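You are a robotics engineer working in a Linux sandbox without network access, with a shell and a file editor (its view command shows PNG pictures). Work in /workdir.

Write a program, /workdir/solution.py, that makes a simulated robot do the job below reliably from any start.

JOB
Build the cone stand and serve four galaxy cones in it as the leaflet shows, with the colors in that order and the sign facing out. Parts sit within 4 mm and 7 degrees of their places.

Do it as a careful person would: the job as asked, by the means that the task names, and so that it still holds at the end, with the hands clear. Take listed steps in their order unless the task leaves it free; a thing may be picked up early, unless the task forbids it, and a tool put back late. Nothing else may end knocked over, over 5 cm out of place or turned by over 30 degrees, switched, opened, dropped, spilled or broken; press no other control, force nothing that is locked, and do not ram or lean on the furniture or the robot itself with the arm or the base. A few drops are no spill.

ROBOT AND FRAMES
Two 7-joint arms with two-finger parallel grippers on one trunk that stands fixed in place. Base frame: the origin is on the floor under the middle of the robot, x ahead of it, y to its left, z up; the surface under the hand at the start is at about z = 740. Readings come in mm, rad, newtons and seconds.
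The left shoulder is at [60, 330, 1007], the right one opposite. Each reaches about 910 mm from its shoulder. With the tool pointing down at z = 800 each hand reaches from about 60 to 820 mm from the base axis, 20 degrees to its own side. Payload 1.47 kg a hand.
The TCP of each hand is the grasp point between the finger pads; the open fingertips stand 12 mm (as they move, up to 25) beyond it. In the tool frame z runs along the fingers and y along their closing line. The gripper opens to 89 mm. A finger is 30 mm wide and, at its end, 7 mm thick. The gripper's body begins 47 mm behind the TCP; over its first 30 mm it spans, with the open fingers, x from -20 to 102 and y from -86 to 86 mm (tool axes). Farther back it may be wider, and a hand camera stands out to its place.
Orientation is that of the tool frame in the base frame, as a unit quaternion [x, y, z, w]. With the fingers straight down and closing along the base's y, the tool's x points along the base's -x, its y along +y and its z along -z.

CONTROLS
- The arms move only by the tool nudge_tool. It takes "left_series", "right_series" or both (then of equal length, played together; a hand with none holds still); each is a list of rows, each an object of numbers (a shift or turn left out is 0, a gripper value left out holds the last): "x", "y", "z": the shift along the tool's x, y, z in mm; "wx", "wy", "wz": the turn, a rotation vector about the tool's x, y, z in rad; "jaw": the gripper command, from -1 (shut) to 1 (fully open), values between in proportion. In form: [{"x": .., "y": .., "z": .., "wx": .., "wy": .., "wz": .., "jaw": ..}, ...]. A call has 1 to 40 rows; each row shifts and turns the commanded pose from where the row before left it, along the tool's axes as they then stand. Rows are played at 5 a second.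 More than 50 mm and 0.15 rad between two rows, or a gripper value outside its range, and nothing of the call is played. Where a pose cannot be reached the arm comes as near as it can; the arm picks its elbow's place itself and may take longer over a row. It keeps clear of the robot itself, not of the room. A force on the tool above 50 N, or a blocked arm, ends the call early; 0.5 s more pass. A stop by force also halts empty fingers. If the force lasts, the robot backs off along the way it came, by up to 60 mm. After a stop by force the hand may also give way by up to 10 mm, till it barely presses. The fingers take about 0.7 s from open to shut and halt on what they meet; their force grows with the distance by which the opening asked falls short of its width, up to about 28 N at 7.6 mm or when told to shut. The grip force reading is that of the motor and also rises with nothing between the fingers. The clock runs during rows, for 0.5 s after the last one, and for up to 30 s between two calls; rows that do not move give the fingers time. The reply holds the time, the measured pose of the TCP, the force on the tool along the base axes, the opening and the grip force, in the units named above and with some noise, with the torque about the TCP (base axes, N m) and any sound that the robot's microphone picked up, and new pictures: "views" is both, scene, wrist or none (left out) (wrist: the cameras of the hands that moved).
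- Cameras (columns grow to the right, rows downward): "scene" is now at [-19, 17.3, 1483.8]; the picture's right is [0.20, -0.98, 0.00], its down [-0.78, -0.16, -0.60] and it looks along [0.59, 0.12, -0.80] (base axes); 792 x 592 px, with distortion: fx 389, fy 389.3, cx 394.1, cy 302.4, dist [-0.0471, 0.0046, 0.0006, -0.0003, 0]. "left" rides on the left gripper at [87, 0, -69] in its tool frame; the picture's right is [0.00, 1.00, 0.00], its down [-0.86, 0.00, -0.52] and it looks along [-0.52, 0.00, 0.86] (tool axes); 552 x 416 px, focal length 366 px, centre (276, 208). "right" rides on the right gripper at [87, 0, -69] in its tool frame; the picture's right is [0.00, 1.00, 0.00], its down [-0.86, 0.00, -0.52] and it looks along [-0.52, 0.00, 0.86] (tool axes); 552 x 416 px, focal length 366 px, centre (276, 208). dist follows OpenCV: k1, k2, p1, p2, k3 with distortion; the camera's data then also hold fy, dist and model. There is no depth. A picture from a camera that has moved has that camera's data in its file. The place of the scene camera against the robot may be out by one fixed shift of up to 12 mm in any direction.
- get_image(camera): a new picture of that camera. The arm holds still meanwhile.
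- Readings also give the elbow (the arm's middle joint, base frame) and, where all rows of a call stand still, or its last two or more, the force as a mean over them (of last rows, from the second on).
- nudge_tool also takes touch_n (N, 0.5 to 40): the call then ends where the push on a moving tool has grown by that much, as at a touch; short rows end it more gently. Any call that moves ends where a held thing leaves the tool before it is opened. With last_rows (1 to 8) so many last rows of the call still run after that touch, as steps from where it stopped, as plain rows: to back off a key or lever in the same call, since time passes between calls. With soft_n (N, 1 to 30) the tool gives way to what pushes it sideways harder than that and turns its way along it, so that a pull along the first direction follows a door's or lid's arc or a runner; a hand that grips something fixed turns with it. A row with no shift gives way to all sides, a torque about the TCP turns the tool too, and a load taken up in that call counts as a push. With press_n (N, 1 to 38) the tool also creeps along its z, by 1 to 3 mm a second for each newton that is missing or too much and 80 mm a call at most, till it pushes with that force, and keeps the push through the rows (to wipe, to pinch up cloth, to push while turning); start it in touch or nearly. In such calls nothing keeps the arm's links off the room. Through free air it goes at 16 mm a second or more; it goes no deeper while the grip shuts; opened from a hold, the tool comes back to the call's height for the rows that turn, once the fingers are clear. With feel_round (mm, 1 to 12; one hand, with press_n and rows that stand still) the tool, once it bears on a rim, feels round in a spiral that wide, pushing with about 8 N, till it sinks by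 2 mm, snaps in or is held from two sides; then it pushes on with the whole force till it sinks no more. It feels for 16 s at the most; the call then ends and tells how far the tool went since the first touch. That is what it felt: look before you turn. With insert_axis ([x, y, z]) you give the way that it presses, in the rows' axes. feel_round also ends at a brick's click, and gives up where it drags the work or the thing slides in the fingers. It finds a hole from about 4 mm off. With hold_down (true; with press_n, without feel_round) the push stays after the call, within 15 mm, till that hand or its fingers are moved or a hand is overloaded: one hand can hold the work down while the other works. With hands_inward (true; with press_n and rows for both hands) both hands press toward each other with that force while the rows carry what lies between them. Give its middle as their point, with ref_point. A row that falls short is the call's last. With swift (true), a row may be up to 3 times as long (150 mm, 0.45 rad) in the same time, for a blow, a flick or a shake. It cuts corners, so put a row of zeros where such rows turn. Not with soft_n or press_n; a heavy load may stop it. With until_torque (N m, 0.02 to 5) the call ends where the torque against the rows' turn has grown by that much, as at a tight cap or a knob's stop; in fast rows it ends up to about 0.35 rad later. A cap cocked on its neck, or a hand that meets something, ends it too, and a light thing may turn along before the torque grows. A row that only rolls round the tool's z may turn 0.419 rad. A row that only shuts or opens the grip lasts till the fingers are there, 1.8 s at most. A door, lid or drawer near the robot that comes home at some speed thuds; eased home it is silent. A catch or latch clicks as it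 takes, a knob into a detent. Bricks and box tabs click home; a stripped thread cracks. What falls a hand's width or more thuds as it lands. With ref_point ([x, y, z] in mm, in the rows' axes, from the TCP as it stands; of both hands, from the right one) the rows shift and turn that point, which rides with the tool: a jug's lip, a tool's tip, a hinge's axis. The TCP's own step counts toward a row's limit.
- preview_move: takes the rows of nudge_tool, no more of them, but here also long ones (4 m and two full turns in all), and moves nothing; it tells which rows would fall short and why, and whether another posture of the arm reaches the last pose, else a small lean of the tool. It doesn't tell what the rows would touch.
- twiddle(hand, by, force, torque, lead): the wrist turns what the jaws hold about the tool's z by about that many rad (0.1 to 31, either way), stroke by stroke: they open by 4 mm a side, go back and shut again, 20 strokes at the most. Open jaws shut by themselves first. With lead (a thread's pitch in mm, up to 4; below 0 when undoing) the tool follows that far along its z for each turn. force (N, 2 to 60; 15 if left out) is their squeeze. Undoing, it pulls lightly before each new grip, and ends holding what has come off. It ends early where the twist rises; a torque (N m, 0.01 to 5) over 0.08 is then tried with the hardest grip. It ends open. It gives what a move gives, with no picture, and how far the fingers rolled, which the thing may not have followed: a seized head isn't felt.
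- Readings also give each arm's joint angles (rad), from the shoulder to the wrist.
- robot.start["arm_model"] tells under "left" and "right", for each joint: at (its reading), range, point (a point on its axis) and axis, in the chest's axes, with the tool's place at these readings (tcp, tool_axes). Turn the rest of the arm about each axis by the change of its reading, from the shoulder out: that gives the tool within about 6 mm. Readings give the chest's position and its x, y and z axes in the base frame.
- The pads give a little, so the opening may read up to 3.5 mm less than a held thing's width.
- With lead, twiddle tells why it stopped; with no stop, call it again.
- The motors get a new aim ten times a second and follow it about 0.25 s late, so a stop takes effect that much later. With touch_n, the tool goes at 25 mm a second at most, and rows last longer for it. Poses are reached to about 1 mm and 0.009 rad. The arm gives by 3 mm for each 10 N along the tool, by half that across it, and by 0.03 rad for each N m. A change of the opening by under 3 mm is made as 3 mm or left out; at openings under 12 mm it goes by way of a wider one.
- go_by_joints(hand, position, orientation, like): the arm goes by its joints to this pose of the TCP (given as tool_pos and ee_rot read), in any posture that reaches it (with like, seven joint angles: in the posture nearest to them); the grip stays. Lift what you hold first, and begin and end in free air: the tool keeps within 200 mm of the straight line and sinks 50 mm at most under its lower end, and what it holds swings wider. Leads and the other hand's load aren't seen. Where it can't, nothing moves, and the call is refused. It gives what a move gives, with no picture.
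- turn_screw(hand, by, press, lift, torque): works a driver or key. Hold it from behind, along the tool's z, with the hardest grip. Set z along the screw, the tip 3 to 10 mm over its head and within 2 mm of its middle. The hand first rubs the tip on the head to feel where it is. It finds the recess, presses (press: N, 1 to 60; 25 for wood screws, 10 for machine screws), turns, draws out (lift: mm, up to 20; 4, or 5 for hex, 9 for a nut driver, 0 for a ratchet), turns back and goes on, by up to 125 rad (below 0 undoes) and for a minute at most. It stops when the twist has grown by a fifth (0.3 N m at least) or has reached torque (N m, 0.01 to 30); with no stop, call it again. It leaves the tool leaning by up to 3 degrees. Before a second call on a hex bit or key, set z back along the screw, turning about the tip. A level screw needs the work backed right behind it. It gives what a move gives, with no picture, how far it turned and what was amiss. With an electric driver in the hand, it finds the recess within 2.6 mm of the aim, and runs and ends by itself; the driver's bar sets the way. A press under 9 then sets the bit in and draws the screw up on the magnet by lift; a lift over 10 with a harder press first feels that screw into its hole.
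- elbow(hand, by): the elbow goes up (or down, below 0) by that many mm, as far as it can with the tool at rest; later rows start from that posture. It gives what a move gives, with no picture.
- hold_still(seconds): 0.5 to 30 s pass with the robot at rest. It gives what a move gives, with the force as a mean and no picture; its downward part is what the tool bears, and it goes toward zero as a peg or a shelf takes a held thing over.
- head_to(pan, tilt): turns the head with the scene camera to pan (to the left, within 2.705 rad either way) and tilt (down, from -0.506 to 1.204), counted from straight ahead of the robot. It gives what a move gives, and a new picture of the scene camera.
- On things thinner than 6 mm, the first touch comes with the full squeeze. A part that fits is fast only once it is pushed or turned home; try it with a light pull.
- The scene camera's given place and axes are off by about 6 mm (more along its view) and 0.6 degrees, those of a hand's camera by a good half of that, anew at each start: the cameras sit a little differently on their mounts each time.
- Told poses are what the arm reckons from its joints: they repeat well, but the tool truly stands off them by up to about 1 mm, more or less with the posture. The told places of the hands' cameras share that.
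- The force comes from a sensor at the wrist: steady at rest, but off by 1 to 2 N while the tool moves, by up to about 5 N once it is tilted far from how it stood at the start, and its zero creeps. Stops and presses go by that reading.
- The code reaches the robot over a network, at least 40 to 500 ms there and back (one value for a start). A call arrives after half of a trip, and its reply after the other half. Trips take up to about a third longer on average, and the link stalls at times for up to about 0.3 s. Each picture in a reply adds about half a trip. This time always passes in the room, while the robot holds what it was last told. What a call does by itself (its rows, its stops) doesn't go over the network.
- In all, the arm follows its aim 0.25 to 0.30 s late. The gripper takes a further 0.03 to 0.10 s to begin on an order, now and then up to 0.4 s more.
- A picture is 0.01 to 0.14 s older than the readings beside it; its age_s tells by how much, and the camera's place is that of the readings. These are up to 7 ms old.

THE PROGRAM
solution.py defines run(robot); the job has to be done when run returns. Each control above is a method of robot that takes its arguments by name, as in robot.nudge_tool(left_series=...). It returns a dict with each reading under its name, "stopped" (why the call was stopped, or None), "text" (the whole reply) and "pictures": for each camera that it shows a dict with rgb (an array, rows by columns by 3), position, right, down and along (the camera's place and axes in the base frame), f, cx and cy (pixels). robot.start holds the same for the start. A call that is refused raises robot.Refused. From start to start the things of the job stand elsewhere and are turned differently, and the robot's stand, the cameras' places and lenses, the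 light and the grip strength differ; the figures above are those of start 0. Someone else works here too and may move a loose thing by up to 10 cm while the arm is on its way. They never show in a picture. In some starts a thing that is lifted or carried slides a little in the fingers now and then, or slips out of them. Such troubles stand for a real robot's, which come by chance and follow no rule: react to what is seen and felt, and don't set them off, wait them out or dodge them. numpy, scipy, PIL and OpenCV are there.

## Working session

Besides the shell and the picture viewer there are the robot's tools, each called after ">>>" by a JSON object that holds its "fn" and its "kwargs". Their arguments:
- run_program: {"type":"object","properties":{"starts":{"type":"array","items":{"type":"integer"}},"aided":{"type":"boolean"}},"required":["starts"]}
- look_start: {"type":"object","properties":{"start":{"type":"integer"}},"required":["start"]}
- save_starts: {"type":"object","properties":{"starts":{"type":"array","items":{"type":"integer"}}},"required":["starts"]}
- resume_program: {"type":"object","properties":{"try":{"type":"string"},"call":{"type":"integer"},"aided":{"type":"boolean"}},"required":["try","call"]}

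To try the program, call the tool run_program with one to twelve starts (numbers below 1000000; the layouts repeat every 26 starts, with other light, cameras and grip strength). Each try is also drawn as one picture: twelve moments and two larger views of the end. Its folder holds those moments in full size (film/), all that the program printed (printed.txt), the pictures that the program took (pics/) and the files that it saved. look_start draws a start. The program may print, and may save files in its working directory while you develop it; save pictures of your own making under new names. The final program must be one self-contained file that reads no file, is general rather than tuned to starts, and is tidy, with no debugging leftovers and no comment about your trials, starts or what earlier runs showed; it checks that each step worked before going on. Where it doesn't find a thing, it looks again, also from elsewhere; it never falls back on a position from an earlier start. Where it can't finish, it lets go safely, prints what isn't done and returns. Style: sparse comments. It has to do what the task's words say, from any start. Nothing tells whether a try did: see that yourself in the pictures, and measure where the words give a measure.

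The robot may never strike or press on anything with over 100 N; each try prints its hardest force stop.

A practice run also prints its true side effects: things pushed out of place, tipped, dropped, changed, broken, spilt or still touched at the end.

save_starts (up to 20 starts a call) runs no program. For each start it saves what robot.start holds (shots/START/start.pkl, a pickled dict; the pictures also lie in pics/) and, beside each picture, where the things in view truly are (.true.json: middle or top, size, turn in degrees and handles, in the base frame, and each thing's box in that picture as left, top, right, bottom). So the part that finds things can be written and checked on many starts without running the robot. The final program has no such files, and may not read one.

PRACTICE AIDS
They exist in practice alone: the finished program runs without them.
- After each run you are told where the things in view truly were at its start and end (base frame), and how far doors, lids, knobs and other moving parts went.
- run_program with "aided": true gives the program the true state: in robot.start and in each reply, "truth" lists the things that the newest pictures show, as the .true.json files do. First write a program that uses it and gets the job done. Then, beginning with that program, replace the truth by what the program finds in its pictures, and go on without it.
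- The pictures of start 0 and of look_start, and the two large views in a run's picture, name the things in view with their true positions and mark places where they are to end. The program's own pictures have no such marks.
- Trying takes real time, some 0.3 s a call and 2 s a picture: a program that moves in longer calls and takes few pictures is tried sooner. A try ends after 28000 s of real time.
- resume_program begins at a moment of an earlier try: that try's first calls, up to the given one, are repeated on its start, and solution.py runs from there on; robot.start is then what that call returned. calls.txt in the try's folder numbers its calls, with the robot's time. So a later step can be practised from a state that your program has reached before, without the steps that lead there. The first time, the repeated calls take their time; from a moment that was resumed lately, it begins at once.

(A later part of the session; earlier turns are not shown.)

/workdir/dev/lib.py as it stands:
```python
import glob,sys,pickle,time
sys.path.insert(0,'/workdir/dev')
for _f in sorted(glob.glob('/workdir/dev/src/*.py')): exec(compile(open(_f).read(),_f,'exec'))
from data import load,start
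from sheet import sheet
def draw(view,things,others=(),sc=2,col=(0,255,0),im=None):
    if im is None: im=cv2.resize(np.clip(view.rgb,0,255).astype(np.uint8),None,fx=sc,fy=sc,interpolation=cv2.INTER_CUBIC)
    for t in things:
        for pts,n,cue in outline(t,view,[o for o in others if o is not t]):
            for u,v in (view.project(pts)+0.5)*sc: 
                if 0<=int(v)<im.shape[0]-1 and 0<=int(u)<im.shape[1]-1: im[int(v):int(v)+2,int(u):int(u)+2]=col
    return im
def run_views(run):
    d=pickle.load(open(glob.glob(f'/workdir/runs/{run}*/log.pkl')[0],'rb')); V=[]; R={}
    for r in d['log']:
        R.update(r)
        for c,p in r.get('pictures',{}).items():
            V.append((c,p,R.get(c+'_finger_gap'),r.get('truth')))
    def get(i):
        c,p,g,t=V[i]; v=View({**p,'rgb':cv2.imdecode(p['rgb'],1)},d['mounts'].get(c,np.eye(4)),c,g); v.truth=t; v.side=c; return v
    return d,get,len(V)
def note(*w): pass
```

```bash
cd /workdir/dev; cat src/d_search.py src/g_table.py
```

```text
# ---------------------------------------------------------------- searching pictures

def resting(kind):
    """The ways in which a thing can rest, as poses over the origin."""
    def spun(T, step, span=360):
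        return turn("z", np.arange(0, span, step)) @ T

    level = shift(z=TABLE)
    return level @ np.concatenate({
        "base": lambda: [spun(shift(z=9), 5, 180)],
        "rail": lambda: [spun(shift(z=z), 4, 180) for z in (6, 22)],
        "topping board": lambda: [spun(shift(20, -40), 5, 180)],
        "leaflet": lambda: [turn("z", np.arange(-30, 31, 3)) @ shift(-6)],
        "cone": lambda: [spun(shift(z=14) @ turn("y", 78.3), 15), shift(z=[57.5]) @ turn("x", 180)],
        "pillar": lambda: [shift(z=[42]), spun(shift(z=12) @ turn("y", 90), 15, 180)],
        "ball": lambda: [shift(z=[23])],
        "wafer": lambda: [shift(z=[37.5]), *(spun(shift(z=z) @ turn("y", 90), 10, 180) for z in (6, 14))],
        "sign": lambda: [spun(shift(z=4) @ turn("x", -90), 10, 180), spun(shift(z=26), 10, 180)],
    }[kind]())


def surround(model, T, view):
    """Pixel places just outside the outline at each pose, with their weights."""
    if model.beside is not None:
        return view.project_poses(T, model.beside), 1 / len(model.beside)
    hull, ways = view.project_poses(T, model.hull), np.exp(2j * np.pi * np.arange(12) / 12).astype(np.complex64)
    outermost = np.stack([(hull * way.conj()).real.argmax(1) for way in ways], 1)
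    corners = np.take_along_axis(hull, outermost, 1) + ways * (5 * view.f[0] / distance(T, view.T) + 1)[:, None]
    sides = np.roll(corners, -1, 1) - corners
    lengths = np.tile(np.abs(sides), 3)
    return np.concatenate([corners + sides * t for t in (0.15, 0.5, 0.85)], 1), lengths / lengths.sum(1)[:, None]


def likeness(model, T, views, masks):
    """For each pose, how far the views show the thing's material inside its outline and none just outside."""
    sums = np.zeros((2, len(T), 2))
    for view, mask in zip(views, masks):
        votes = np.dstack([mask * np.clip(2 * view.cue(model.cue), -1, 1), mask])
        shown = np.flatnonzero(np.abs(view.project(T[:, :3, 3]) - view.centre).max(1) < 300 + model.radius)
        for part in np.split(shown, range(2000, len(shown), 2000)) if len(shown) else ():
            inside = view.project_poses(T[part], model.core), 1 / len(model.core)
            for i, (at, weight) in enumerate([inside, surround(model, T[part], view)]):
                seen = cv2.remap(votes, at.real.astype(np.float32), at.imag.astype(np.float32), cv2.INTER_NEAREST)
                sums[i, part] += np.stack([(seen[..., k] * weight).sum(1) for k in (0, 1)], 1)
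    return [0.6, -0.4] @ (sums[..., 0] / (sums[..., 1] + 0.2))


def striping(T, views, masks):
    """For each pose of a wafer, how plainly its winding stripe shows, from 0 to 1."""
    along = np.arange(-33, 33.1, 1.5)
    wave, plain, shown = np.exp(2j * np.pi * along / 12.4), 0, 0
    for view, mask in zip(views, masks):
        at = view.project_poses(T, np.outer(along, UP))
        light, free = [cv2.remap(np.ascontiguousarray(image), at.real.astype(np.float32), at.imag.astype(np.float32),
                                 cv2.INTER_LINEAR) for image in (view.tints[..., 2], mask)]
        swing = np.abs((light - light.mean(1)[:, None]) @ wave) * np.sqrt(2) / len(along)
        seen = (free.min(1) > 0.5) & (np.abs(at[:, -1] - at[:, 0]) > 30)
        plain, shown = plain + seen * swing ** 2 / (light.var(1) + 0.004), shown + seen
    return plain / (shown + 0.1)


def table_top(views):
    """Places on the table, 5 mm apart: those within the bounds of what has its colour."""
    xs, ys = np.arange(150, 1050, 5), np.arange(-560, 800, 5)
    spots, votes = grid(xs, ys, [0]), 0
    for view in views:
        uv = view.project(spots + TABLE * UP)
        alike = (np.abs(view.pick(view.tints, uv)) < [0.07, 0.12, 0.6]).all(1)
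        votes = votes + view.pick(view.free, uv) * (2 * alike - 1)
    top = cv2.morphologyEx(np.uint8(votes > 0).reshape(len(xs), -1), cv2.MORPH_OPEN, np.ones((7, 7)))
    areas = cv2.findContours(top, cv2.RETR_EXTERNAL, cv2.CHAIN_APPROX_SIMPLE)[0]
    j, i, width, depth = cv2.boundingRect(np.vstack([area for area in areas if cv2.contourArea(area) > 150]))
    return grid(xs[i + 4:i + depth - 4], ys[j + 4:j + width - 4], [0])


def ledges(spots, things):
    """Those of some places on the table that are bare, and the places over them on top of some level things."""
    tops = [spots]
    for thing in things:
        for box in thing.model.solids:
            above = spots + UP * (thing.p[2] + box.high[2] - TABLE).round()
            tops.append(above[box.gap(carry(inverse(thing.T), above + UP * (TABLE - 1))) < 0])
    tops = np.vstack(tops)
    return tops[clearance(tops + UP * (TABLE + 1.5), things) > 0]


def search(kind, views, ignored, count, spots):
    """The likeliest poses of a kind of thing at some places on or over the table, best first."""
    ways, model = resting(kind), MODELS[kind]
    masks = [view.without(ignored) for view in views]
    spots = spots[(spots[:, :2] % (5 if model.radius < 70 else 10) == 0).all(1)]
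    poses = []
    for level in np.unique(ways[:, 2, 3].round()):
        uvs = [view.project(spots + [0, 0, level]) for view in views]
        seen = [view.pick(mask, uv) for view, mask, uv in zip(views, masks, uvs)]
        votes = sum(w * (view.pick(view.cue("stripes" if kind == "wafer" else model.cue), uv) > 0)
                    for view, w, uv in zip(views, seen, uvs))
        seeds = spots[votes > 0.3 * sum(seen)]
        poses.append((pose(p=seeds)[:, None] @ ways[ways[:, 2, 3].round() == level]).reshape(-1, 4, 4))
    poses = np.concatenate(poses)
    if kind == "wafer":
        scores = np.concatenate([striping(part, views, masks)
                                 for part in np.split(poses, range(9000, len(poses), 9000))]) if len(poses) else []
    else:
        scores = likeness(model, poses, views, masks)
    found = []
    while len(found) < count and len(poses) and scores.max() > 0.2:
        found.append(Thing(kind, poses[scores.argmax()]))
        ends = np.array([[model.radius, 0, 0], [0, 0, model.radius]])[int(kind not in FLAT)]
        apart = np.linalg.norm((poses - found[-1].T)[:, :3] @ np.array([[*ends, 1], [*-ends, 1]]).T, axis=1).max(1)
        poses, scores = poses[apart > 0.45 * model.radius], scores[apart > 0.45 * model.radius]
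    return found


def spread_of(thing, slack=6.0):
    """How far a fit may move a resting thing along and about its own axes."""
    if thing.kind in FIXTURES:
        return np.r_[slack, slack, 0.01, 0.01, 0.01, slack / 3]
    upward = np.abs(thing.T[2, :3]) > 0.7
    lean = {"ball": 14, "cone": 5, "wafer": 4 if upward[2] else 12, "sign": 3}.get(thing.kind, 1.5) * min(slack / 3, 1)
    turns = np.where(upward, slack / 2 if thing.kind in FLAT else 2 * slack, lean)
    height = 1 if thing.kind == "sign" else min(slack, 5)
    return np.r_[np.where(upward, height, slack), turns[:2], turns[2] if thing.kind in FLAT else 1e-3]


def tints_on(thing, points, views, others, cue=None):
    """What the views show at those of some points of a thing that aren't hidden: tints, or a cue's values."""
    points, seen = carry(thing.T, points), []
    for view in views:
        uv = view.project(points)
        shown = view.pick(view.free, uv) > 0
        if shown.any():
            shown[shown] = ~view.hidden(points[shown], others)
        seen.append(view.pick(view.cue(cue) if cue else view.tints, uv)[shown])
    return np.concatenate(seen)


def read_sign(sign, views, others):
    """The sign's pose turned so that its bright word is high up on its front. A face that doesn't show may be that."""
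    def boldness(way):
        facing = [view for view in views if angle(view.T[:3, 3] - way.p, -way.T[:3, 1]) < 70]
        upper, lower = [tints_on(way, grid(range(-36, 37, 3), [-3], up * np.array([9, 12, 15])), facing, others)
                        if facing else [] for up in (1, -1)]
        return upper[:, 2].mean() - lower[:, 2].mean() if min(len(upper), len(lower)) > 30 else 0.4

    return max([sign, *(sign.at(sign.T @ turn(axis, 180)) for axis in "xyz")], key=boldness)


def settled(thing, others):
    """A lying thing moved up or down a little, so that it rests on what is under it."""
    points, lifts = carry(thing.T, thing.model.skin), np.arange(-4, 4.1, 0.25)
    lowest = points[points[:, 2] < points[:, 2].min() + 1]
    clear = clearance(lowest + lifts[:, None, None] * UP, others, 2.0).min(1) > 0
    return thing.at(moved(thing.T, UP * lifts[clear.argmax()])) if clear[-1] and not clear[0] else thing


def rests(thing, others):
    """Whether a thing could stay as it is: borne round its middle, and not sunk into anything."""
    points = carry(thing.T, thing.model.skin)
    gaps = clearance(points, others, 8.0)
    borne = (points[gaps < 6] - thing.p) @ ring(1, 0, 8).T
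    return np.mean(gaps < -3) < 0.1 and borne.max(0, initial=-np.inf).min() > -8


def close_to(thing, views):
    return [view for view in views if distance(view.T, thing.T) < 520]


def rate(guess, views, others, spread, riders=(), reaches=(10, 6, 4, 3, 2)):
    """Fits a guess. Returns the thing and a score from 0 to 1 for its edges and colour, or None if too little shows."""
    thing, share, count = fit(guess, views, spread, others, reaches, riders)
    if count < 40:
        return guess, None
    if np.mean(clearance(carry(thing.T, thing.model.core), others, 2.0) < 0) > 0.5:
        return guess, 0.0
    if abs(thing.axis[2]) < 0.7:
        thing = settled(thing, others)
    # A sheen can take the colour from a wooden plate, whose holes tell it well enough.
    if thing.model.cue != "any" and not (thing.kind in ("base", "rail") and share > 0.8 and count > 250):
        inside = tints_on(thing, thing.model.core, views, others, thing.model.cue) > 0
        if thing.kind == "cone":
            inside |= tints_on(thing, thing.model.core, views, others, "dark") > 5.5
        share *= min(1, (inside.sum() + 1) / (0.7 * len(inside) + 1))
    if thing.kind == "wafer" and abs(thing.axis[2]) < 0.7:
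        share *= min(1, 3 * striping(thing.T[None], views, [view.free for view in views])[0])
    return read_sign(thing, views, others) if thing.kind == "sign" else thing, share


def tumble(guess, views, others):
    """Like rate, but from many starts, for a part that may lie any way on or against something."""
    kind, random = guess.kind, np.random.default_rng(0)
    near = sorted((view for view in views if outline(guess, view, others)), key=lambda view: distance(view.T, guess.T))[:4]
    if len(near) < 2:
        return guess, None
    lean = 90 if kind == "ball" else np.degrees(12 / guess.model.radius)
    scatter = np.r_[[1 if kind == "ball" else 7] * 3, 20 if kind in FLAT else lean, lean, lean * (kind in FLAT)]
    spread, best = np.r_[8, 8, 8, np.clip(scatter[3:], 1e-3, 20)], (guess, 0)
    for size in np.tile([0.5, 1, 1, 2], 20):
        d = random.normal(size=6) * scatter * size
        tried = rate(guess.at(best[0].T @ twist(np.r_[d[:3], np.radians(d[3:])])), near, others, spread)
        if carry(tried[0].T, guess.model.shell)[:, 2].min() > TABLE - 5:
            best = max(best, tried, key=score_of)
    found, score = rate(guess.at(guess.alike(best[0].T)), views, others, spread / 4)
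    note("tumble", guess, found, score)
    return found, score - 0.03 if score and score > 0.7 else None


def score_of(rated):
    return rated[1] or 0.0


def name_colours(tints):
    """Gives each tint the name of a ball's colour, none twice. Also returns how far off they are in all."""
    misses = np.linalg.norm(np.array(tints)[:, None, :2] - list(COLOURS.values()), axis=2)
    rows, columns = linear_sum_assignment(misses)
    return [list(COLOURS)[column] for column in columns], misses[rows, columns].sum()
# ---------------------------------------------------------------- the table

def pointing(x, y, z, azimuth=0, tilt=0):
    """The tool pointing down, or tilted outward, with its camera toward the azimuth."""
    return shift(x, y, z) @ turn("z", azimuth) @ turn("y", -tilt) @ turn("x", 180)


def apart(things):
    """The things without those that are at the place of an earlier one."""
    return [thing for i, thing in enumerate(things) if all(distance(thing.T, other.T) > 30 for other in things[:i])]


def looking_down(x, y, azimuth):
    return shift(x, y, TABLE + 430) @ turn("z", azimuth - 90) @ turn("x", 180) @ inverse(CAMERA)


PARKED = {"left": pointing(260, 640, 1100, 60), "right": pointing(260, -640, 1100, -60)}
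SWEEP = {"left": [(380, 540, 15), (580, 660, 15), (800, 620, 10), (800, 430, 0), (620, 400, 0), (640, 170, 0),
                  (380, 250, 0)],
         "right": [(400, -330, 0), (600, -340, 0), (810, -300, 0), (780, -130, 10), (610, -50, 15), (380, -40, 15)]}
SWEEP_SHIFTS = ((0, 0, 0), (-70, -60, 30))
COUNTS = {"leaflet": 1, "base": 1, "rail": 1, "cone board": 1, "topping board": 1, "sign": 1, "wafer": 4, "ball": 4,
          "cone": 4, "pillar": 2}
# Where the parts go on the base, in the leaflet's order.
SEATS = {"sign": [shift(0, SLOT_Y, 25)], "pillar": [shift(x, ROW_Y, 42) for x in PILLAR_X],
         "rail": [shift(0, ROW_Y, 79)],
         **{kind: [shift(x, ROW_Y, z) for x in CONE_X] for kind, z in [("cone", 56.5), ("ball", 127.5), ("wafer", 162.5)]}}
PLACES = [(kind, slot) for kind in SEATS for slot in range(len(SEATS[kind]))]
# How far a seated part may seem to be off: sideways, in height and in lean. One that isn't home stands much higher.
LEEWAY = {"sign": (5, 3, 7), "rail": (5, 3, 1.1), "wafer": (11, 12, 14)}
STANDS_ON = {"rail": "pillar", "ball": "cone"}
HOLDERS = {"sign": ("topping board", [shift(146, -15, 32) @ turn("z", -90)]),
           "wafer": ("topping board", [shift(x, -48, 43.5) for x in WAFER_X]),
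           "pillar": ("topping board", [shift(x, -48, 51) for x in BLOCK_X]),
           "cone": ("cone board", [shift(x, 50, 63) for x in RACK_X])}
LOOK_ALIKES = {"ball": ["sign"], "cone": ["ball", "cone board", "rail"], "topping board": ["ball"], "rail": ["base"],
               "wafer": ["sign", "cone"], "sign": ["ball", "topping board"], "pillar": ["base", *SEATS]}
SURE, LIKELY = 0.5, 0.35


class Table:
    """What is known of the things on the table, and the looking that keeps it true."""

    def __init__(self, robot):
        readings = dict(robot.start)
        self.robot, self.arms = robot, [Arm(robot, side, readings) for side in HANDS]
        self.things, self.maybe, self.forgotten = [], [], []
        self.top, self.order, self.begun = None, [None] * 4, False

    def all(self, *kinds):
        return [thing for thing in self.things if thing.kind in kinds]

    def the(self, kind):
        return self.all(kind)[0]

    def but(self, *things):
        return [thing for thing in self.things if thing not in things]

    def forget(self, thing):
        self.things.remove(thing)
        self.forgotten.append(thing)

    def missing(self):
        return [kind for kind, count in COUNTS.items() if len(self.all(kind)) < count]

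    def seat(self, kind, slot):
        """Where a part belongs. A wafer's seat is in its ball, wherever that leans."""
        seat = self.the("base").T @ SEATS[kind][slot]
        ball = self.sitter("ball", slot) if kind == "wafer" else None
        return moved(seat, (ball.p + 22 * ball.axis - seat[:3, 3]) * [1, 1, 0]) if ball else seat

    def seats(self, kind):
        return [self.seat(*place) for place in PLACES if place[0] == kind and self.all("base")]

    def sitter(self, kind, slot, leeway=None):
        """The part that sits on a seat, if one does."""
        seat = self.seat(kind, slot)
        for part in self.all(kind):
            off, lean = part.p - seat[:3, 3], angle(part.axis, seat[:3, 2])
            lean = min(lean, 180 - lean) if kind in TWO_ENDED else lean
            if kind == "sign":
                lean = max(lean, angle(part.T[:3, 0], seat[:3, 0]))
            near = np.less([np.hypot(*off[:2]), abs(off[2]), lean], leeway or LEEWAY.get(kind, (8, 5.5, 12)))
            if near.all() and part.colour in (None, self.order[slot]):
                return part
        return None

    def seated(self):
        """The parts that are in place."""
        return {self.sitter(*place) for place in PLACES if self.all("base")} - {None}

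    def open_seats(self):
        return [place for place in PLACES if not (self.all("base") and self.sitter(*place))]

    def covered(self):
        """The seated parts that bear another one, which hides them."""
        seated = self.seated()
        return [part for part in seated if any(
            STANDS_ON.get(other.kind) == part.kind and (other.kind == "rail" or distance(other.T, part.T) < 85)
            for other in seated)]

    def refit(self, thing, views, hiding=()):
        """A known thing as the views show it, and its score. Near a seat, the fit starts from there as well."""
        starts = [(thing.at(thing.alike(seat)), 1.5, 0.1) for seat in self.seats(thing.kind) if distance(seat, thing.T) < 30]
        others = [*self.but(thing), *hiding]
        fits = [(rate(guess, views, others, spread_of(guess, slack), reaches=(14, 9, 6, 4, 3, 2)), favour)
                for guess, slack, favour in [(thing, 3.0, 0), *starts]]
        return max(fits, key=lambda pair: score_of(pair[0]) + pair[1])[0]

    def correct(self, thing, T):
        """Sets a thing's pose. The base takes along what sits on it."""
        for part in self.seated() if thing.kind == "base" else ():
            part.T = T @ inverse(thing.T) @ part.T
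        thing.T = T

    def use(self, arm):
        """Takes the other hand out of the way, and unwinds an arm that has turned over at the shoulder."""
        for other in self.arms:
            unwind = other.wound and not other.load
            if unwind or (other is not arm and distance(other.T, PARKED[other.side]) > 20):
                other.travel(PARKED[other.side], self.things)
            if unwind:
                with contextlib.suppress(Trouble):
                    other.swing(PARKED[other.side])
        return arm

    def look_from(self, arm, poses):
        self.use(arm).open_to(OPEN)
        views = []
        for T in poses:
            with contextlib.suppress(NoWay):
                arm.travel(T, self.things)
                views.append(arm.look())
        return views

    def nearest(self, thing):
        return min(self.arms, key=lambda arm: np.linalg.norm(arm.shoulder - thing.p))

    def look_at(self, target, reach, count):
        """Views of a thing or a place with the hand that is nearer to it."""
        arm = self.nearest(target)
        return self.look_from(arm, viewpoints(arm, target, self.things, reach, count))

    def sweep(self, aside=(0, 0, 0)):
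        return [view for arm in self.arms
                for view in self.look_from(arm, [looking_down(*spot) for spot in np.add(SWEEP[arm.side], aside)])]

    def survey(self):
        """Looks the whole table over, and measures each hand camera's place against the base."""
        for arm in self.arms:
            arm.swing(PARKED[arm.side])
        scene = View(self.robot.get_image(camera="scene")["pictures"]["scene"], np.eye(4))
        views = []
        for aside in SWEEP_SHIFTS:
            views += self.sweep(aside)
            self.top = table_top(views)
            self.things = search("leaflet", [scene] + views, [], 1, self.top[self.top[:, 0] > 600])
            bases = search("base", views, self.things, 1, self.top)
            if self.things and bases:
                break
        else:
            raise Stuck("the leaflet or the base could not be found")
        guesses = bases[0], bases[0].at(bases[0].T @ FLIP)
        base = max((rate(guess, views, self.things, spread_of(guess)) for guess in guesses), key=score_of)[0]
        self.things.append(base)
        for arm in self.arms[::-1]:
            views += self.look_from(arm, viewpoints(arm, base, self.things, 340, 4, (10, 25, 40)))
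            own = [view for view in views if view.side == arm.side]
            arm.mount, base.T = calibrate(base, own)
            for view in own:
                view.remount(arm.mount)
        self.take_stock(views)
        self.read_leaflet(views)
        self.begun = True

    def read_leaflet(self, views):
        """The order of the colours in the leaflet's view from above, from left to right as seen from the sign."""
        leaflet = self.the("leaflet")
        readings = []
        for dx, dy in grid(range(-12, 13, 3), range(-9, 10, 3)):
            dots = [tints_on(leaflet, carry(PAGE, ring(6, 1, 8, x + dx, 52 + dy)), views, []) for x in LEAFLET_DOTS]
            if all(len(dot) for dot in dots):
                readings.append(name_colours([np.median(dot, 0) for dot in dots]))
        note("leaflet", *min(readings, key=lambda reading: reading[1]))
        self.order = min(readings, key=lambda reading: reading[1])[0]

    def homes(self, kind):
        """The places made for a kind of thing: those in its holder, and its seats."""
        holder, places = HOLDERS.get(kind, (None, []))
        return [board.T @ place for board in self.all(holder) for place in places] + self.seats(kind)

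    def guesses(self, kind, views):
        """Where a thing of this kind may be: where it was, in a place made for it, or wherever the colours suggest."""
        poses = [thing.T for thing in self.forgotten if thing.kind == kind] + self.homes(kind)
        if kind == "cone board":
            under = [frame(UP, rail.T[:3, 0], [*rail.p[:2], TABLE]) for rail in self.all("rail")]
            return [Thing(kind, T) for T in poses + [T @ way @ shift(y=52) for T in under for way in (np.eye(4), FLIP)]]
        lacking = COUNTS[kind] - len(self.all(kind))
        ways = {"base": [np.eye(4), FLIP], "rail": [shift(x) for x in (0, -68, 68)],
                "topping board": [way @ shift(x) for way in (np.eye(4), shift(-20, 40) @ FLIP @ shift(20, -40))
                                  for x in range(-32, 33, 16)]}.get(kind, [np.eye(4)])
        count = 1 if MODELS[kind].radius > 100 else 4 + 5 * lacking
        spots = self.top if kind in FIXTURES else ledges(self.top, self.all("rail", *FIXTURES[1:]))
        found = [thing for masked in [LOOK_ALIKES.get(kind, []), []][:1 + self.begun]
                 for thing in search(kind, views, self.all("leaflet", kind, *masked), count, spots)]
        return [Thing(kind, T) for T in poses] + [thing.at(thing.T @ way) for thing in found for way in ways]

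    def riders(self, thing):
        """What is fixed to a thing, and helps to tell its pose."""
        if thing.kind == "topping board":
            return [Thing(kind, thing.T @ place) for kind in ("sign", "wafer") for place in HOLDERS[kind][1]
                    if all(distance(part.T, thing.T @ place) < 10 for part in self.all(kind)[:1])]
        return []

    def oddness(self, thing, views):
        """How much less a find is to be trusted for the way it lies."""
        if not self.begun or thing.kind in FIXTURES or any(distance(T, thing.T) < 8 for T in self.homes(thing.kind)):
            return 0.0
        plain = thing.kind != "wafer" or striping(thing.T[None], views, [view.free for view in views])[0] > 0.2
        return 0.25 if plain and rests(thing, self.things) else 0.5

    def seek(self, kind, views, caution):
        """Adds the things of a kind that the views show and that aren't known yet."""
        rated = [rate(guess, close_to(guess, views) or views, self.things, spread_of(guess), self.riders(guess))
                 for guess in self.guesses(kind, views)]
        if self.begun and kind in SEATS:
            likeliest = apart([thing for thing, _ in sorted(filter(score_of, rated), key=score_of, reverse=True)])[:3]
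            rated += [tumble(thing, close_to(thing, views), self.things) for thing in likeliest]
        rated = [(thing, score, self.oddness(thing, views)) for thing, score in rated if score and score > SURE / 2]
        for thing, score, odd in sorted(rated, key=lambda find: find[2] - find[1]):
            inside = carry(thing.T, thing.model.core)
            clash = [other for other in self.all(kind, *SOLID) if np.mean(other.gap(inside) < -1) > 0.15]
            if len(self.all(kind)) < COUNTS[kind] and (kind in FLAT or not clash):
                shown = len(tints_on(thing, thing.model.core, close_to(thing, views), self.things)) / len(inside)
                note("seek", thing, odd, shown, score)
                (self.things if score > SURE + caution * odd and shown > 1.2 else self.maybe).append(thing)

    def account(self, views, caution):
        """Brings what is known into line with the views."""
        self.maybe = []
        for thing in self.but(*self.covered()):
            found, score = self.refit(thing, close_to(thing, views))
            note("check", thing, found, score)
            if score is not None and score < LIKELY:
                self.forget(thing)
            elif score_of((found, score)) > SURE:
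                self.correct(thing, found.T)
        for kind in self.missing():
            self.seek(kind, views, caution)
        balls = self.all("ball")
        seen = [tints_on(ball, ball.model.core, views, self.but(ball)) for ball in balls]
        tints = [np.median(own, 0) if len(own) > 40 or not ball.colour else [*COLOURS[ball.colour], 0]
                 for ball, own in zip(balls, seen)]
        for ball, name in zip(balls, name_colours(tints)[0] if balls else ()):
            ball.colour = name

    def take_stock(self, views):
        """Accounts for every thing. What the views don't show is looked for from near by, and all over the table."""
        def closer():
            unsure = [thing for thing in self.forgotten[-2:] + self.maybe if thing.kind in self.missing()]
            return [view for thing in apart(unsure)[:3] for view in self.look_at(thing, 240, 2)]

        fresh = views
        for caution, more in [(1, closer), (1, self.sweep), (1, closer), (0.6, lambda: self.sweep(SWEEP_SHIFTS[1])),
                              (0.6, closer), (0.2, list)]:
            if fresh or caution < 1:
                self.account(views, caution)
            if not self.missing():
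                self.forgotten = []
                return
            fresh = more()
            views = views + fresh
        raise Stuck(f"a {self.missing()[0]} could not be found")
```

```bash
cd /workdir/dev; export OMP_NUM_THREADS=1 OPENBLAS_NUM_THREADS=1; cat t_end.py; ls ../runs | tail -8; python3 t_end.py 044 2>&1 | cut -c1-220; ls ../runs/044*/ | head -20
```

```text
"""offsets of parts from their nominal places (in the base's frame), from the last truth seen"""
from lib import *
for f in sorted(sum([glob.glob(f'/workdir/runs/{a}*/log.pkl') for a in sys.argv[1:]],[])):
    d=pickle.load(open(f,'rb')); base=[Thing(*w) for w in d['world'] if w[0]=='base'][0]; seen={}
    for r in d['log']:
        for x in r.get('truth') or []:
            k=[k for k,nm in dict(sign='sign',pillar='pillar',rail='rail',cone='waffle',ball='ball',wafer='wafer r').items() if nm in x['name']]
            if 'stand base' in x['name']: b=x
            if not k: continue
            p=carry(inverse(base.T),[x['centre']])[0]
            for i,S in enumerate(SEATS[k[0]]):
                if np.linalg.norm(p-S[:3,3])<12: seen[k[0],i]=(p-S[:3,3],x['tilt'])
    print(f.split('/')[-2],'base err',(base.p-b['centre']).round(1),*[f"{k[:2]}{i}:{o[0]:.0f},{o[1]:.0f}"+(f',z{o[2]:.0f}' if abs(o[2])>1.5 else '')+(f'/{t}°' if 1<t<179 else '') for (k,i),(o,t) in sorted(seen.items(),key=lambda s:PLACES.index(s[0])) if k not in('sign','pillar')])
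043_start226
043_start230
043_start233
044_start219
044_start221
044_start222
044_start231
044_start256
044_start219 base err [-0.1 -1.   0.7] ra0:1,0 co0:1,-0/2° co1:-0,-1 co2:0,1/2° co3:1,-0/2° ba0:2,-2/2° ba1:-2,-1 ba2:2,2/2° ba3:5,-2/2° wa0:4,-3/2° wa1:-3,-2 wa2:5,3/2°
044_start221 base err [1.1 0.  0.5] ra0:-0,1 co0:-0,2 co1:-0,1/2° co2:1,1/2° co3:-0,0/2° ba0:-2,3 ba1:-3,-2/2° ba2:3,4/2° ba3:4,-3/2° wa0:-2,3 wa1:-4,-3/2° wa2:5,5/2°
044_start222 base err [1.1 0.5 0.3] ra0:-1,0 co0:-1,1/2° co1:0,0/2° co2:-1,-0/2° co3:0,-0 ba0:-5,1/2° ba1:-4,1/2° ba2:-3,2/2° ba3:2,1 wa0:-7,2/2° wa1:-6,1/2° wa2:-4,4/2°
044_start231 base err [-0.5 -0.   0.6] ra0:0,1 co0:0,0 co1:0,1 co2:-0,1 co3:-1,0/2° ba0:1,-0 ba1:1,2 ba2:-3,2 ba3:-4,-2/2° wa0:2,-1 wa1:1,2 wa2:-4,2
044_start256 base err [ 0.7 -1.1  0.5] ra0:-1,-0 co0:-0,-1 co1:0,-0/2° co2:0,-1/2° co3:-0,-1 ba0:1,-3 ba1:3,-0/2° ba2:3,-3/2° ba3:1,-3 wa0:1,-5 wa1:3,-0/2° wa2:2,-4/2°
../runs/044_start219/:
calls.txt
film
film.png
log.pkl
notes.txt
pics
printed.txt
solution.py

../runs/044_start221/:
calls.txt
film
film.png
log.pkl
notes.txt
pics
printed.txt
solution.py
```

```bash
cd /workdir/dev; cat src/e_arm.py
```

```text
# ---------------------------------------------------------------- the arms

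class Linkage:
    """One arm's kinematics."""

    STRETCH, WRIST_BACK, WRIST_SIDE = 647.5, 247.0, 76.0

    def __init__(self, start, side):
        model, chest = start["arm_model"][side], pose(np.transpose(start["chest axes"]), start["chest position"])
        self.zero, self.low, self.high = np.array(model["at"]), *(np.array(model["range"]).T + [[0.06], [-0.06]])
        self.low[3], self.low[5], self.high[5], self.high[6] = 0.5, -0.9, 2.3, 2.6
        self.points, self.axes = carry(chest, model["point"]), unit(model["axis"]) @ chest[:3, :3].T
        self.tool = chest @ pose(Rotation.from_matrix(np.transpose(model["tool_axes"])).as_matrix(), model["tcp"])
        self.cross = np.array([np.cross(np.eye(3), axis) for axis in self.axes])
        self.shoulder, self.failed_grips = np.r_[self.points[0, :2], self.points[1, 2]], []
        self.other_arm = Box((-200, 160), sorted(np.sign(self.shoulder[1]) * np.array([-200, -700])), (0, 1400))

    def doubts(self, T):
        """A cost for poses like those in which a grip has failed."""
        return sum(5 * np.exp(-(np.linalg.norm((T - failed) * [50, 50, 50, 1], axis=(-2, -1)) / 25) ** 2)
                   for failed in self.failed_grips)

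    def forward(self, q):
        """The tool's poses, and a point on and the direction of each joint's axis."""
        d = (np.atleast_2d(q) - self.zero)[:, :, None, None]
        turns = np.eye(3) + np.sin(d) * self.cross + (1 - np.cos(d)) * (self.cross @ self.cross)
        R, t, points, axes = np.tile(np.eye(3), (len(d), 1, 1)), 0, [], []
        for j in range(7):
            points.append(R @ self.points[j] + t)
            axes.append(R @ self.axes[j])
            R = R @ turns[:, j]
            t = points[-1] - R @ self.points[j]
        return pose(R, t) @ self.tool, np.stack(points, 1), np.stack(axes, 1)

    def spare(self, T):
        """How much farther the arm could stretch at these poses."""
        z = T[..., :3, 2]
        d = T[..., :3, 3] - self.WRIST_BACK * z - self.shoulder
        along = (d * z).sum(-1)
        return self.STRETCH - np.hypot(along, np.linalg.norm(d - along[..., None] * z, axis=-1) - self.WRIST_SIDE)

    def solve(self, T, seed=None):
        """Joint angles for the poses with the elbow up, and whether they reach them."""
        T = T.reshape(-1, 4, 4)
        if seed is None:
            q = np.tile([0, 0.3, 0, 1.4, 0, 1.2, 0], (len(T), 1))
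            q[:, 0] = np.radians(heading(T[:, :3, 3] - self.WRIST_BACK * T[:, :3, 2] - self.shoulder))
            q[:, 0] *= np.sign(self.axes[0, 2])
        else:
            q = np.array(np.broadcast_to(seed, (len(T), 7)))
        for i in range(24):
            now, points, axes = self.forward(q)
            if i == 0:
                x = T[:, :3, 0]
                q[:, 6] += np.arctan2((np.cross(now[:, :3, 0], x) * axes[:, 6]).sum(1), (now[:, :3, 0] * x).sum(1))
                continue
            spin = Rotation.from_matrix(T[:, :3, :3] @ np.swapaxes(now[:, :3, :3], 1, 2)).as_rotvec()
            miss = np.c_[T[:, :3, 3] - now[:, :3, 3], 250 * spin]
            size = np.linalg.norm(miss, axis=1)
            Jt = np.concatenate([np.cross(axes, now[:, None, :3, 3] - points), 250 * axes], 2)
            J = np.swapaxes(Jt, 1, 2)
            ease = -q * [0, 0, 0.3, 0, 0.05, 0, 0] * (i < 15)
            wanted = miss * np.minimum(1, 120 / (size[:, None] + 1e-9)) - (J @ ease[..., None])[..., 0]
            damping = np.eye(6) * (20 + 15 * size[:, None, None])
            q = q + ease + (Jt @ np.linalg.solve(J @ Jt + damping, wanted[..., None]))[..., 0]
            q[:, :6] = np.clip(q[:, :6], self.low[:6], self.high[:6])
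        q[:, 6] = (q[:, 6] + np.pi) % (2 * np.pi) - np.pi
        return q, (size < 1.0) & (np.abs(q[:, 6]) < self.high[6])

    def balls(self, q):
        """Centres and radii of balls that fill the arm from the gripper to the elbow."""
        T, points, axes = self.forward(q)
        tool, z, hinge = T[:, :3, 3], T[:, :3, 2], axes[:, 5]
        neck = tool - self.WRIST_BACK * z
        wrist = points[:, 5] - hinge * ((points[:, 5] - neck) * hinge).sum(1)[:, None]
        elbow = points[:, 3] - axes[:, 3] * ((points[:, 3] - points[:, 2]) * axes[:, 3]).sum(1)[:, None]
        forearm = axes[:, 4] * np.sign((axes[:, 4] * (elbow - wrist)).sum(1))[:, None]
        balls = ([(tool - back * z, 41) for back in (175, 215, 255)] + [((neck + wrist) / 2, 43)]
                 + [(wrist + side * hinge, 43) for side in (-28, 28)] + [(wrist + 50 * forearm + 22 * hinge, 48)]
                 + [(wrist + along * forearm, 52) for along in range(100, 301, 50)] + [(elbow, 70)])
        return np.stack([centre for centre, _ in balls], 1), np.array([radius for _, radius in balls])

    def room(self, q, things):
        centres, radii = self.balls(q)
        return (np.minimum(clearance(centres, things, 90.0), self.other_arm.gap(centres)) - radii).min(1)


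def between(A, B, step=10.0, degrees=5.0):
    """Poses along the straight way from A to B, without A."""
    d = Rotation.from_matrix(A[:3, :3].T @ B[:3, :3]).as_rotvec()
    count = int(max(1, np.ceil(distance(A, B) / step), np.ceil(np.degrees(np.linalg.norm(d)) / degrees)))
    t = np.arange(1, count + 1)[:, None] / count
    return pose(A[:3, :3] @ Rotation.from_rotvec(d * t).as_matrix(), A[:3, 3] + (B - A)[:3, 3] * t)


# Ways into free air, the likeliest first: the level that hand and load rise to, and how far they go in and aside.
DETOURS = sorted(itertools.product((855, 900, 970, 1040, 1100, 0), (0, 70, 140), (0, -50, 50)),
                 key=lambda way: abs(way[0] - 855) / 60 + way[1] / 40 + abs(way[2]) / 12)


class Arm(Linkage):
    def __init__(self, robot, side, readings):
        super().__init__(robot.start, side)
        self.robot, self.side, self.readings = robot, side, readings
        self.mount, self.asked = np.eye(4), OPEN
        self.load = self.load_view = self.source = None

    def read(self, name):
        return np.array(self.readings[f"{self.side}_{name}"], float)

    @property
    def T(self):
        return pose(Rotation.from_quat(self.read("ee_rot")).as_matrix(), self.read("tool_pos"))

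    @property
    def q(self):
        return self.read("joint angles")

    @property
    def gap(self):
        return float(self.read("finger_gap"))

    @property
    def wound(self):
        return abs(self.q[2]) > 1.5

    def call(self, control, **arguments):
        """Runs a control and returns why it was stopped, if it was."""
        try:
            reply = getattr(self.robot, control)(**arguments)
        except self.robot.Refused as refusal:
            raise Trouble(f"{control} was refused: {refusal}")
        before = self.gap
        self.readings.update(reply)
        if self.load and self.gap < self.asked + 0.8:
            lost, self.load = self.load, None
            raise Trouble(f"the {lost} is no longer in the {self.side} hand")
        if self.load and self.gap < before - 1.5:
            self.call("hold_still", seconds=0.7)
        return reply["stopped"]

    def play(self, rows, **options):
        for i in range(0, len(rows), 40):
            stopped = self.call("nudge_tool", **{f"{self.side}_series": rows[i:i + 40]}, **options)
            if stopped:
                return stopped

    def follow(self, poses, **options):
        steps = [untwist(inverse(a) @ b) for a, b in zip([self.T, *poses], poses)]
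        return self.play([dict(zip(("x", "y", "z", "wx", "wy", "wz"), step.tolist())) for step in steps], **options)

    def slide(self, T, step=10.0, **options):
        return self.follow(between(self.T, T, step, min(step / 2, 7)), **options)

    def reach(self, T, step=10.0, rough=False, **options):
        """A straight move that ends within a fraction of a millimetre, unless it may be rough."""
        for _ in range(1 if rough else 3):
            if distance(self.T, T) < 0.35 and np.linalg.norm(untwist(inverse(self.T) @ T)[3:]) < 0.005:
                break
            stopped = self.slide(T, step, **options)
            if stopped and distance(self.T, T) < 2:
                break
            if stopped:
                raise Trouble(f"the {self.side} hand was stopped: {stopped}")
        if distance(self.T, T) > (8 if rough else 2.5):
            raise Trouble(f"the {self.side} hand fell short by {distance(self.T, T):.0f} mm")

    @property
    def carried(self):
        """The load at its place in the room."""
        return self.load.at(self.T @ self.load.T)

    def open_to(self, gap):
        self.asked = gap
        self.play([{"jaw": float(np.clip(2 * gap / OPEN - 1, -1, 1))}, {}, {}])

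    def nip(self, width, pinch):
        """Closes on something fragile with a short stroke, to an opening that is less than its width by the pinch."""
        for _ in range(2):
            self.open_to(width + 1.8)
            self.open_to(width - pinch)
            if self.gap - self.asked > 0.4 * pinch:
                break
            width = self.gap + 0.5

    def look(self):
        self.call("hold_still", seconds=0.5)
        return View(self.robot.get_image(camera=self.side)["pictures"][self.side], self.mount, self.side, self.gap)

    def path_room(self, q, things):
        """The room round the hand, the arm and the load at each of these postures."""
        T = self.forward(q)[0]
        room = np.minimum(hand_room(T, self.gap, things), self.room(q, things) + 10)
        if self.load:
            room = np.minimum(room, clearance(carry(T @ self.load.T, self.load.model.shell), things).min(1))
        return room

    def exits(self, q):
        """Postures along straight ways from a posture into free air: upward, and as far inward as the reach needs."""
        T, tried = self.forward(q)[0][0], []
        points = np.vstack([hand_skin(self.gap)] + ([carry(self.load.T, self.load.model.shell)] if self.load else []))
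        low, inward = carry(T, points)[:, 2].min(), unit((self.shoulder - T[:3, 3]) * [1, 1, 0])
        for level, pull, aside in DETOURS:
            highs = moved(T, UP * max(0, level - low) + np.cross(UP, inward) * aside
                          + np.outer(np.arange(pull, pull + 200, 10), inward))
            high = highs[np.argmax(self.spare(highs) > min(self.spare(T), 15) - 1)]
            if all(distance(high, other) > 15 for other in tried):
                tried.append(high)
                yield np.vstack([q, self.solve(between(T, high), q)[0]])

    def route(self, start, goal, things, margin):
        """Postures along a clear way up, across and down from one posture to another, or None."""
        ends = np.array([start, goal])
        T, rooms = self.forward(ends)[0], self.path_room(ends, things)

        def clear(path):
            needed = (rooms[:, None] + distance(self.forward(path)[0], T[:, None]) / 10).min(0) - 2
            return (self.path_room(path, things) >= np.minimum(needed, margin)).all()

        exits, found = [filter(clear, self.exits(q)) for q in ends], ([], [])
        for end in (0, 1) * 14:
            for way in itertools.islice(exits[end], 1):
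                found[end].append(way)
                for up, down in itertools.product(*[[way] if i == end else found[i] for i in (0, 1)]):
                    across = np.linspace(up[-1], down[-1], 2 + int(np.abs(down[-1] - up[-1]) @ [30, 30, 24, 24, 12, 12, 6]))
                    if clear(across):
                        return np.vstack([up, across[1:], down[-2::-1]])
        return None

    def travel(self, choices, things):
        """Takes the hand to the first of some poses to which there is a clear way, slowly if that way is narrow."""
        start = self.solve(self.T)[0][0] if self.wound else self.q
        for (margin, step), T in itertools.product([(14, 36), (6, 12)], np.reshape(choices, (-1, 4, 4))):
            goal, reached = self.solve(T)
            path = self.route(start, goal[0], things, margin) if reached[0] else None
            if path is not None:
                break
        else:
            raise NoWay(f"there is no clear way for the {self.side} hand")
        poses = self.forward(path)[0]
        poses, rows = [*(poses @ inverse(poses[0]) @ self.T)[1:-1], T], [self.T]
        for here, after in zip(poses, [*poses[1:], None]):
            if after is None or len(between(rows[-1], after, step, 7.5)) > 1:
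                rows.extend(between(rows[-1], here, step, 7.5))
        stopped = self.follow(rows[1:])
        if stopped:
            raise Trouble(f"the {self.side} hand was stopped: {stopped}")
        sag = self.balls(goal)[0][0, -1, 2] - self.balls(self.q)[0][0, -1, 2]
        if sag > 25:
            self.call("elbow", hand=self.side, by=float(sag))
        if distance(self.T, T) > 3:
            self.reach(T)

    def swing(self, T):
        """Goes by the joints to a pose high above the table, in the usual posture."""
        self.call("go_by_joints", hand=self.side, position=T[:3, 3].tolist(), like=self.solve(T)[0][0].tolist(),
                  orientation=Rotation.from_matrix(T[:3, :3]).as_quat().tolist())
```

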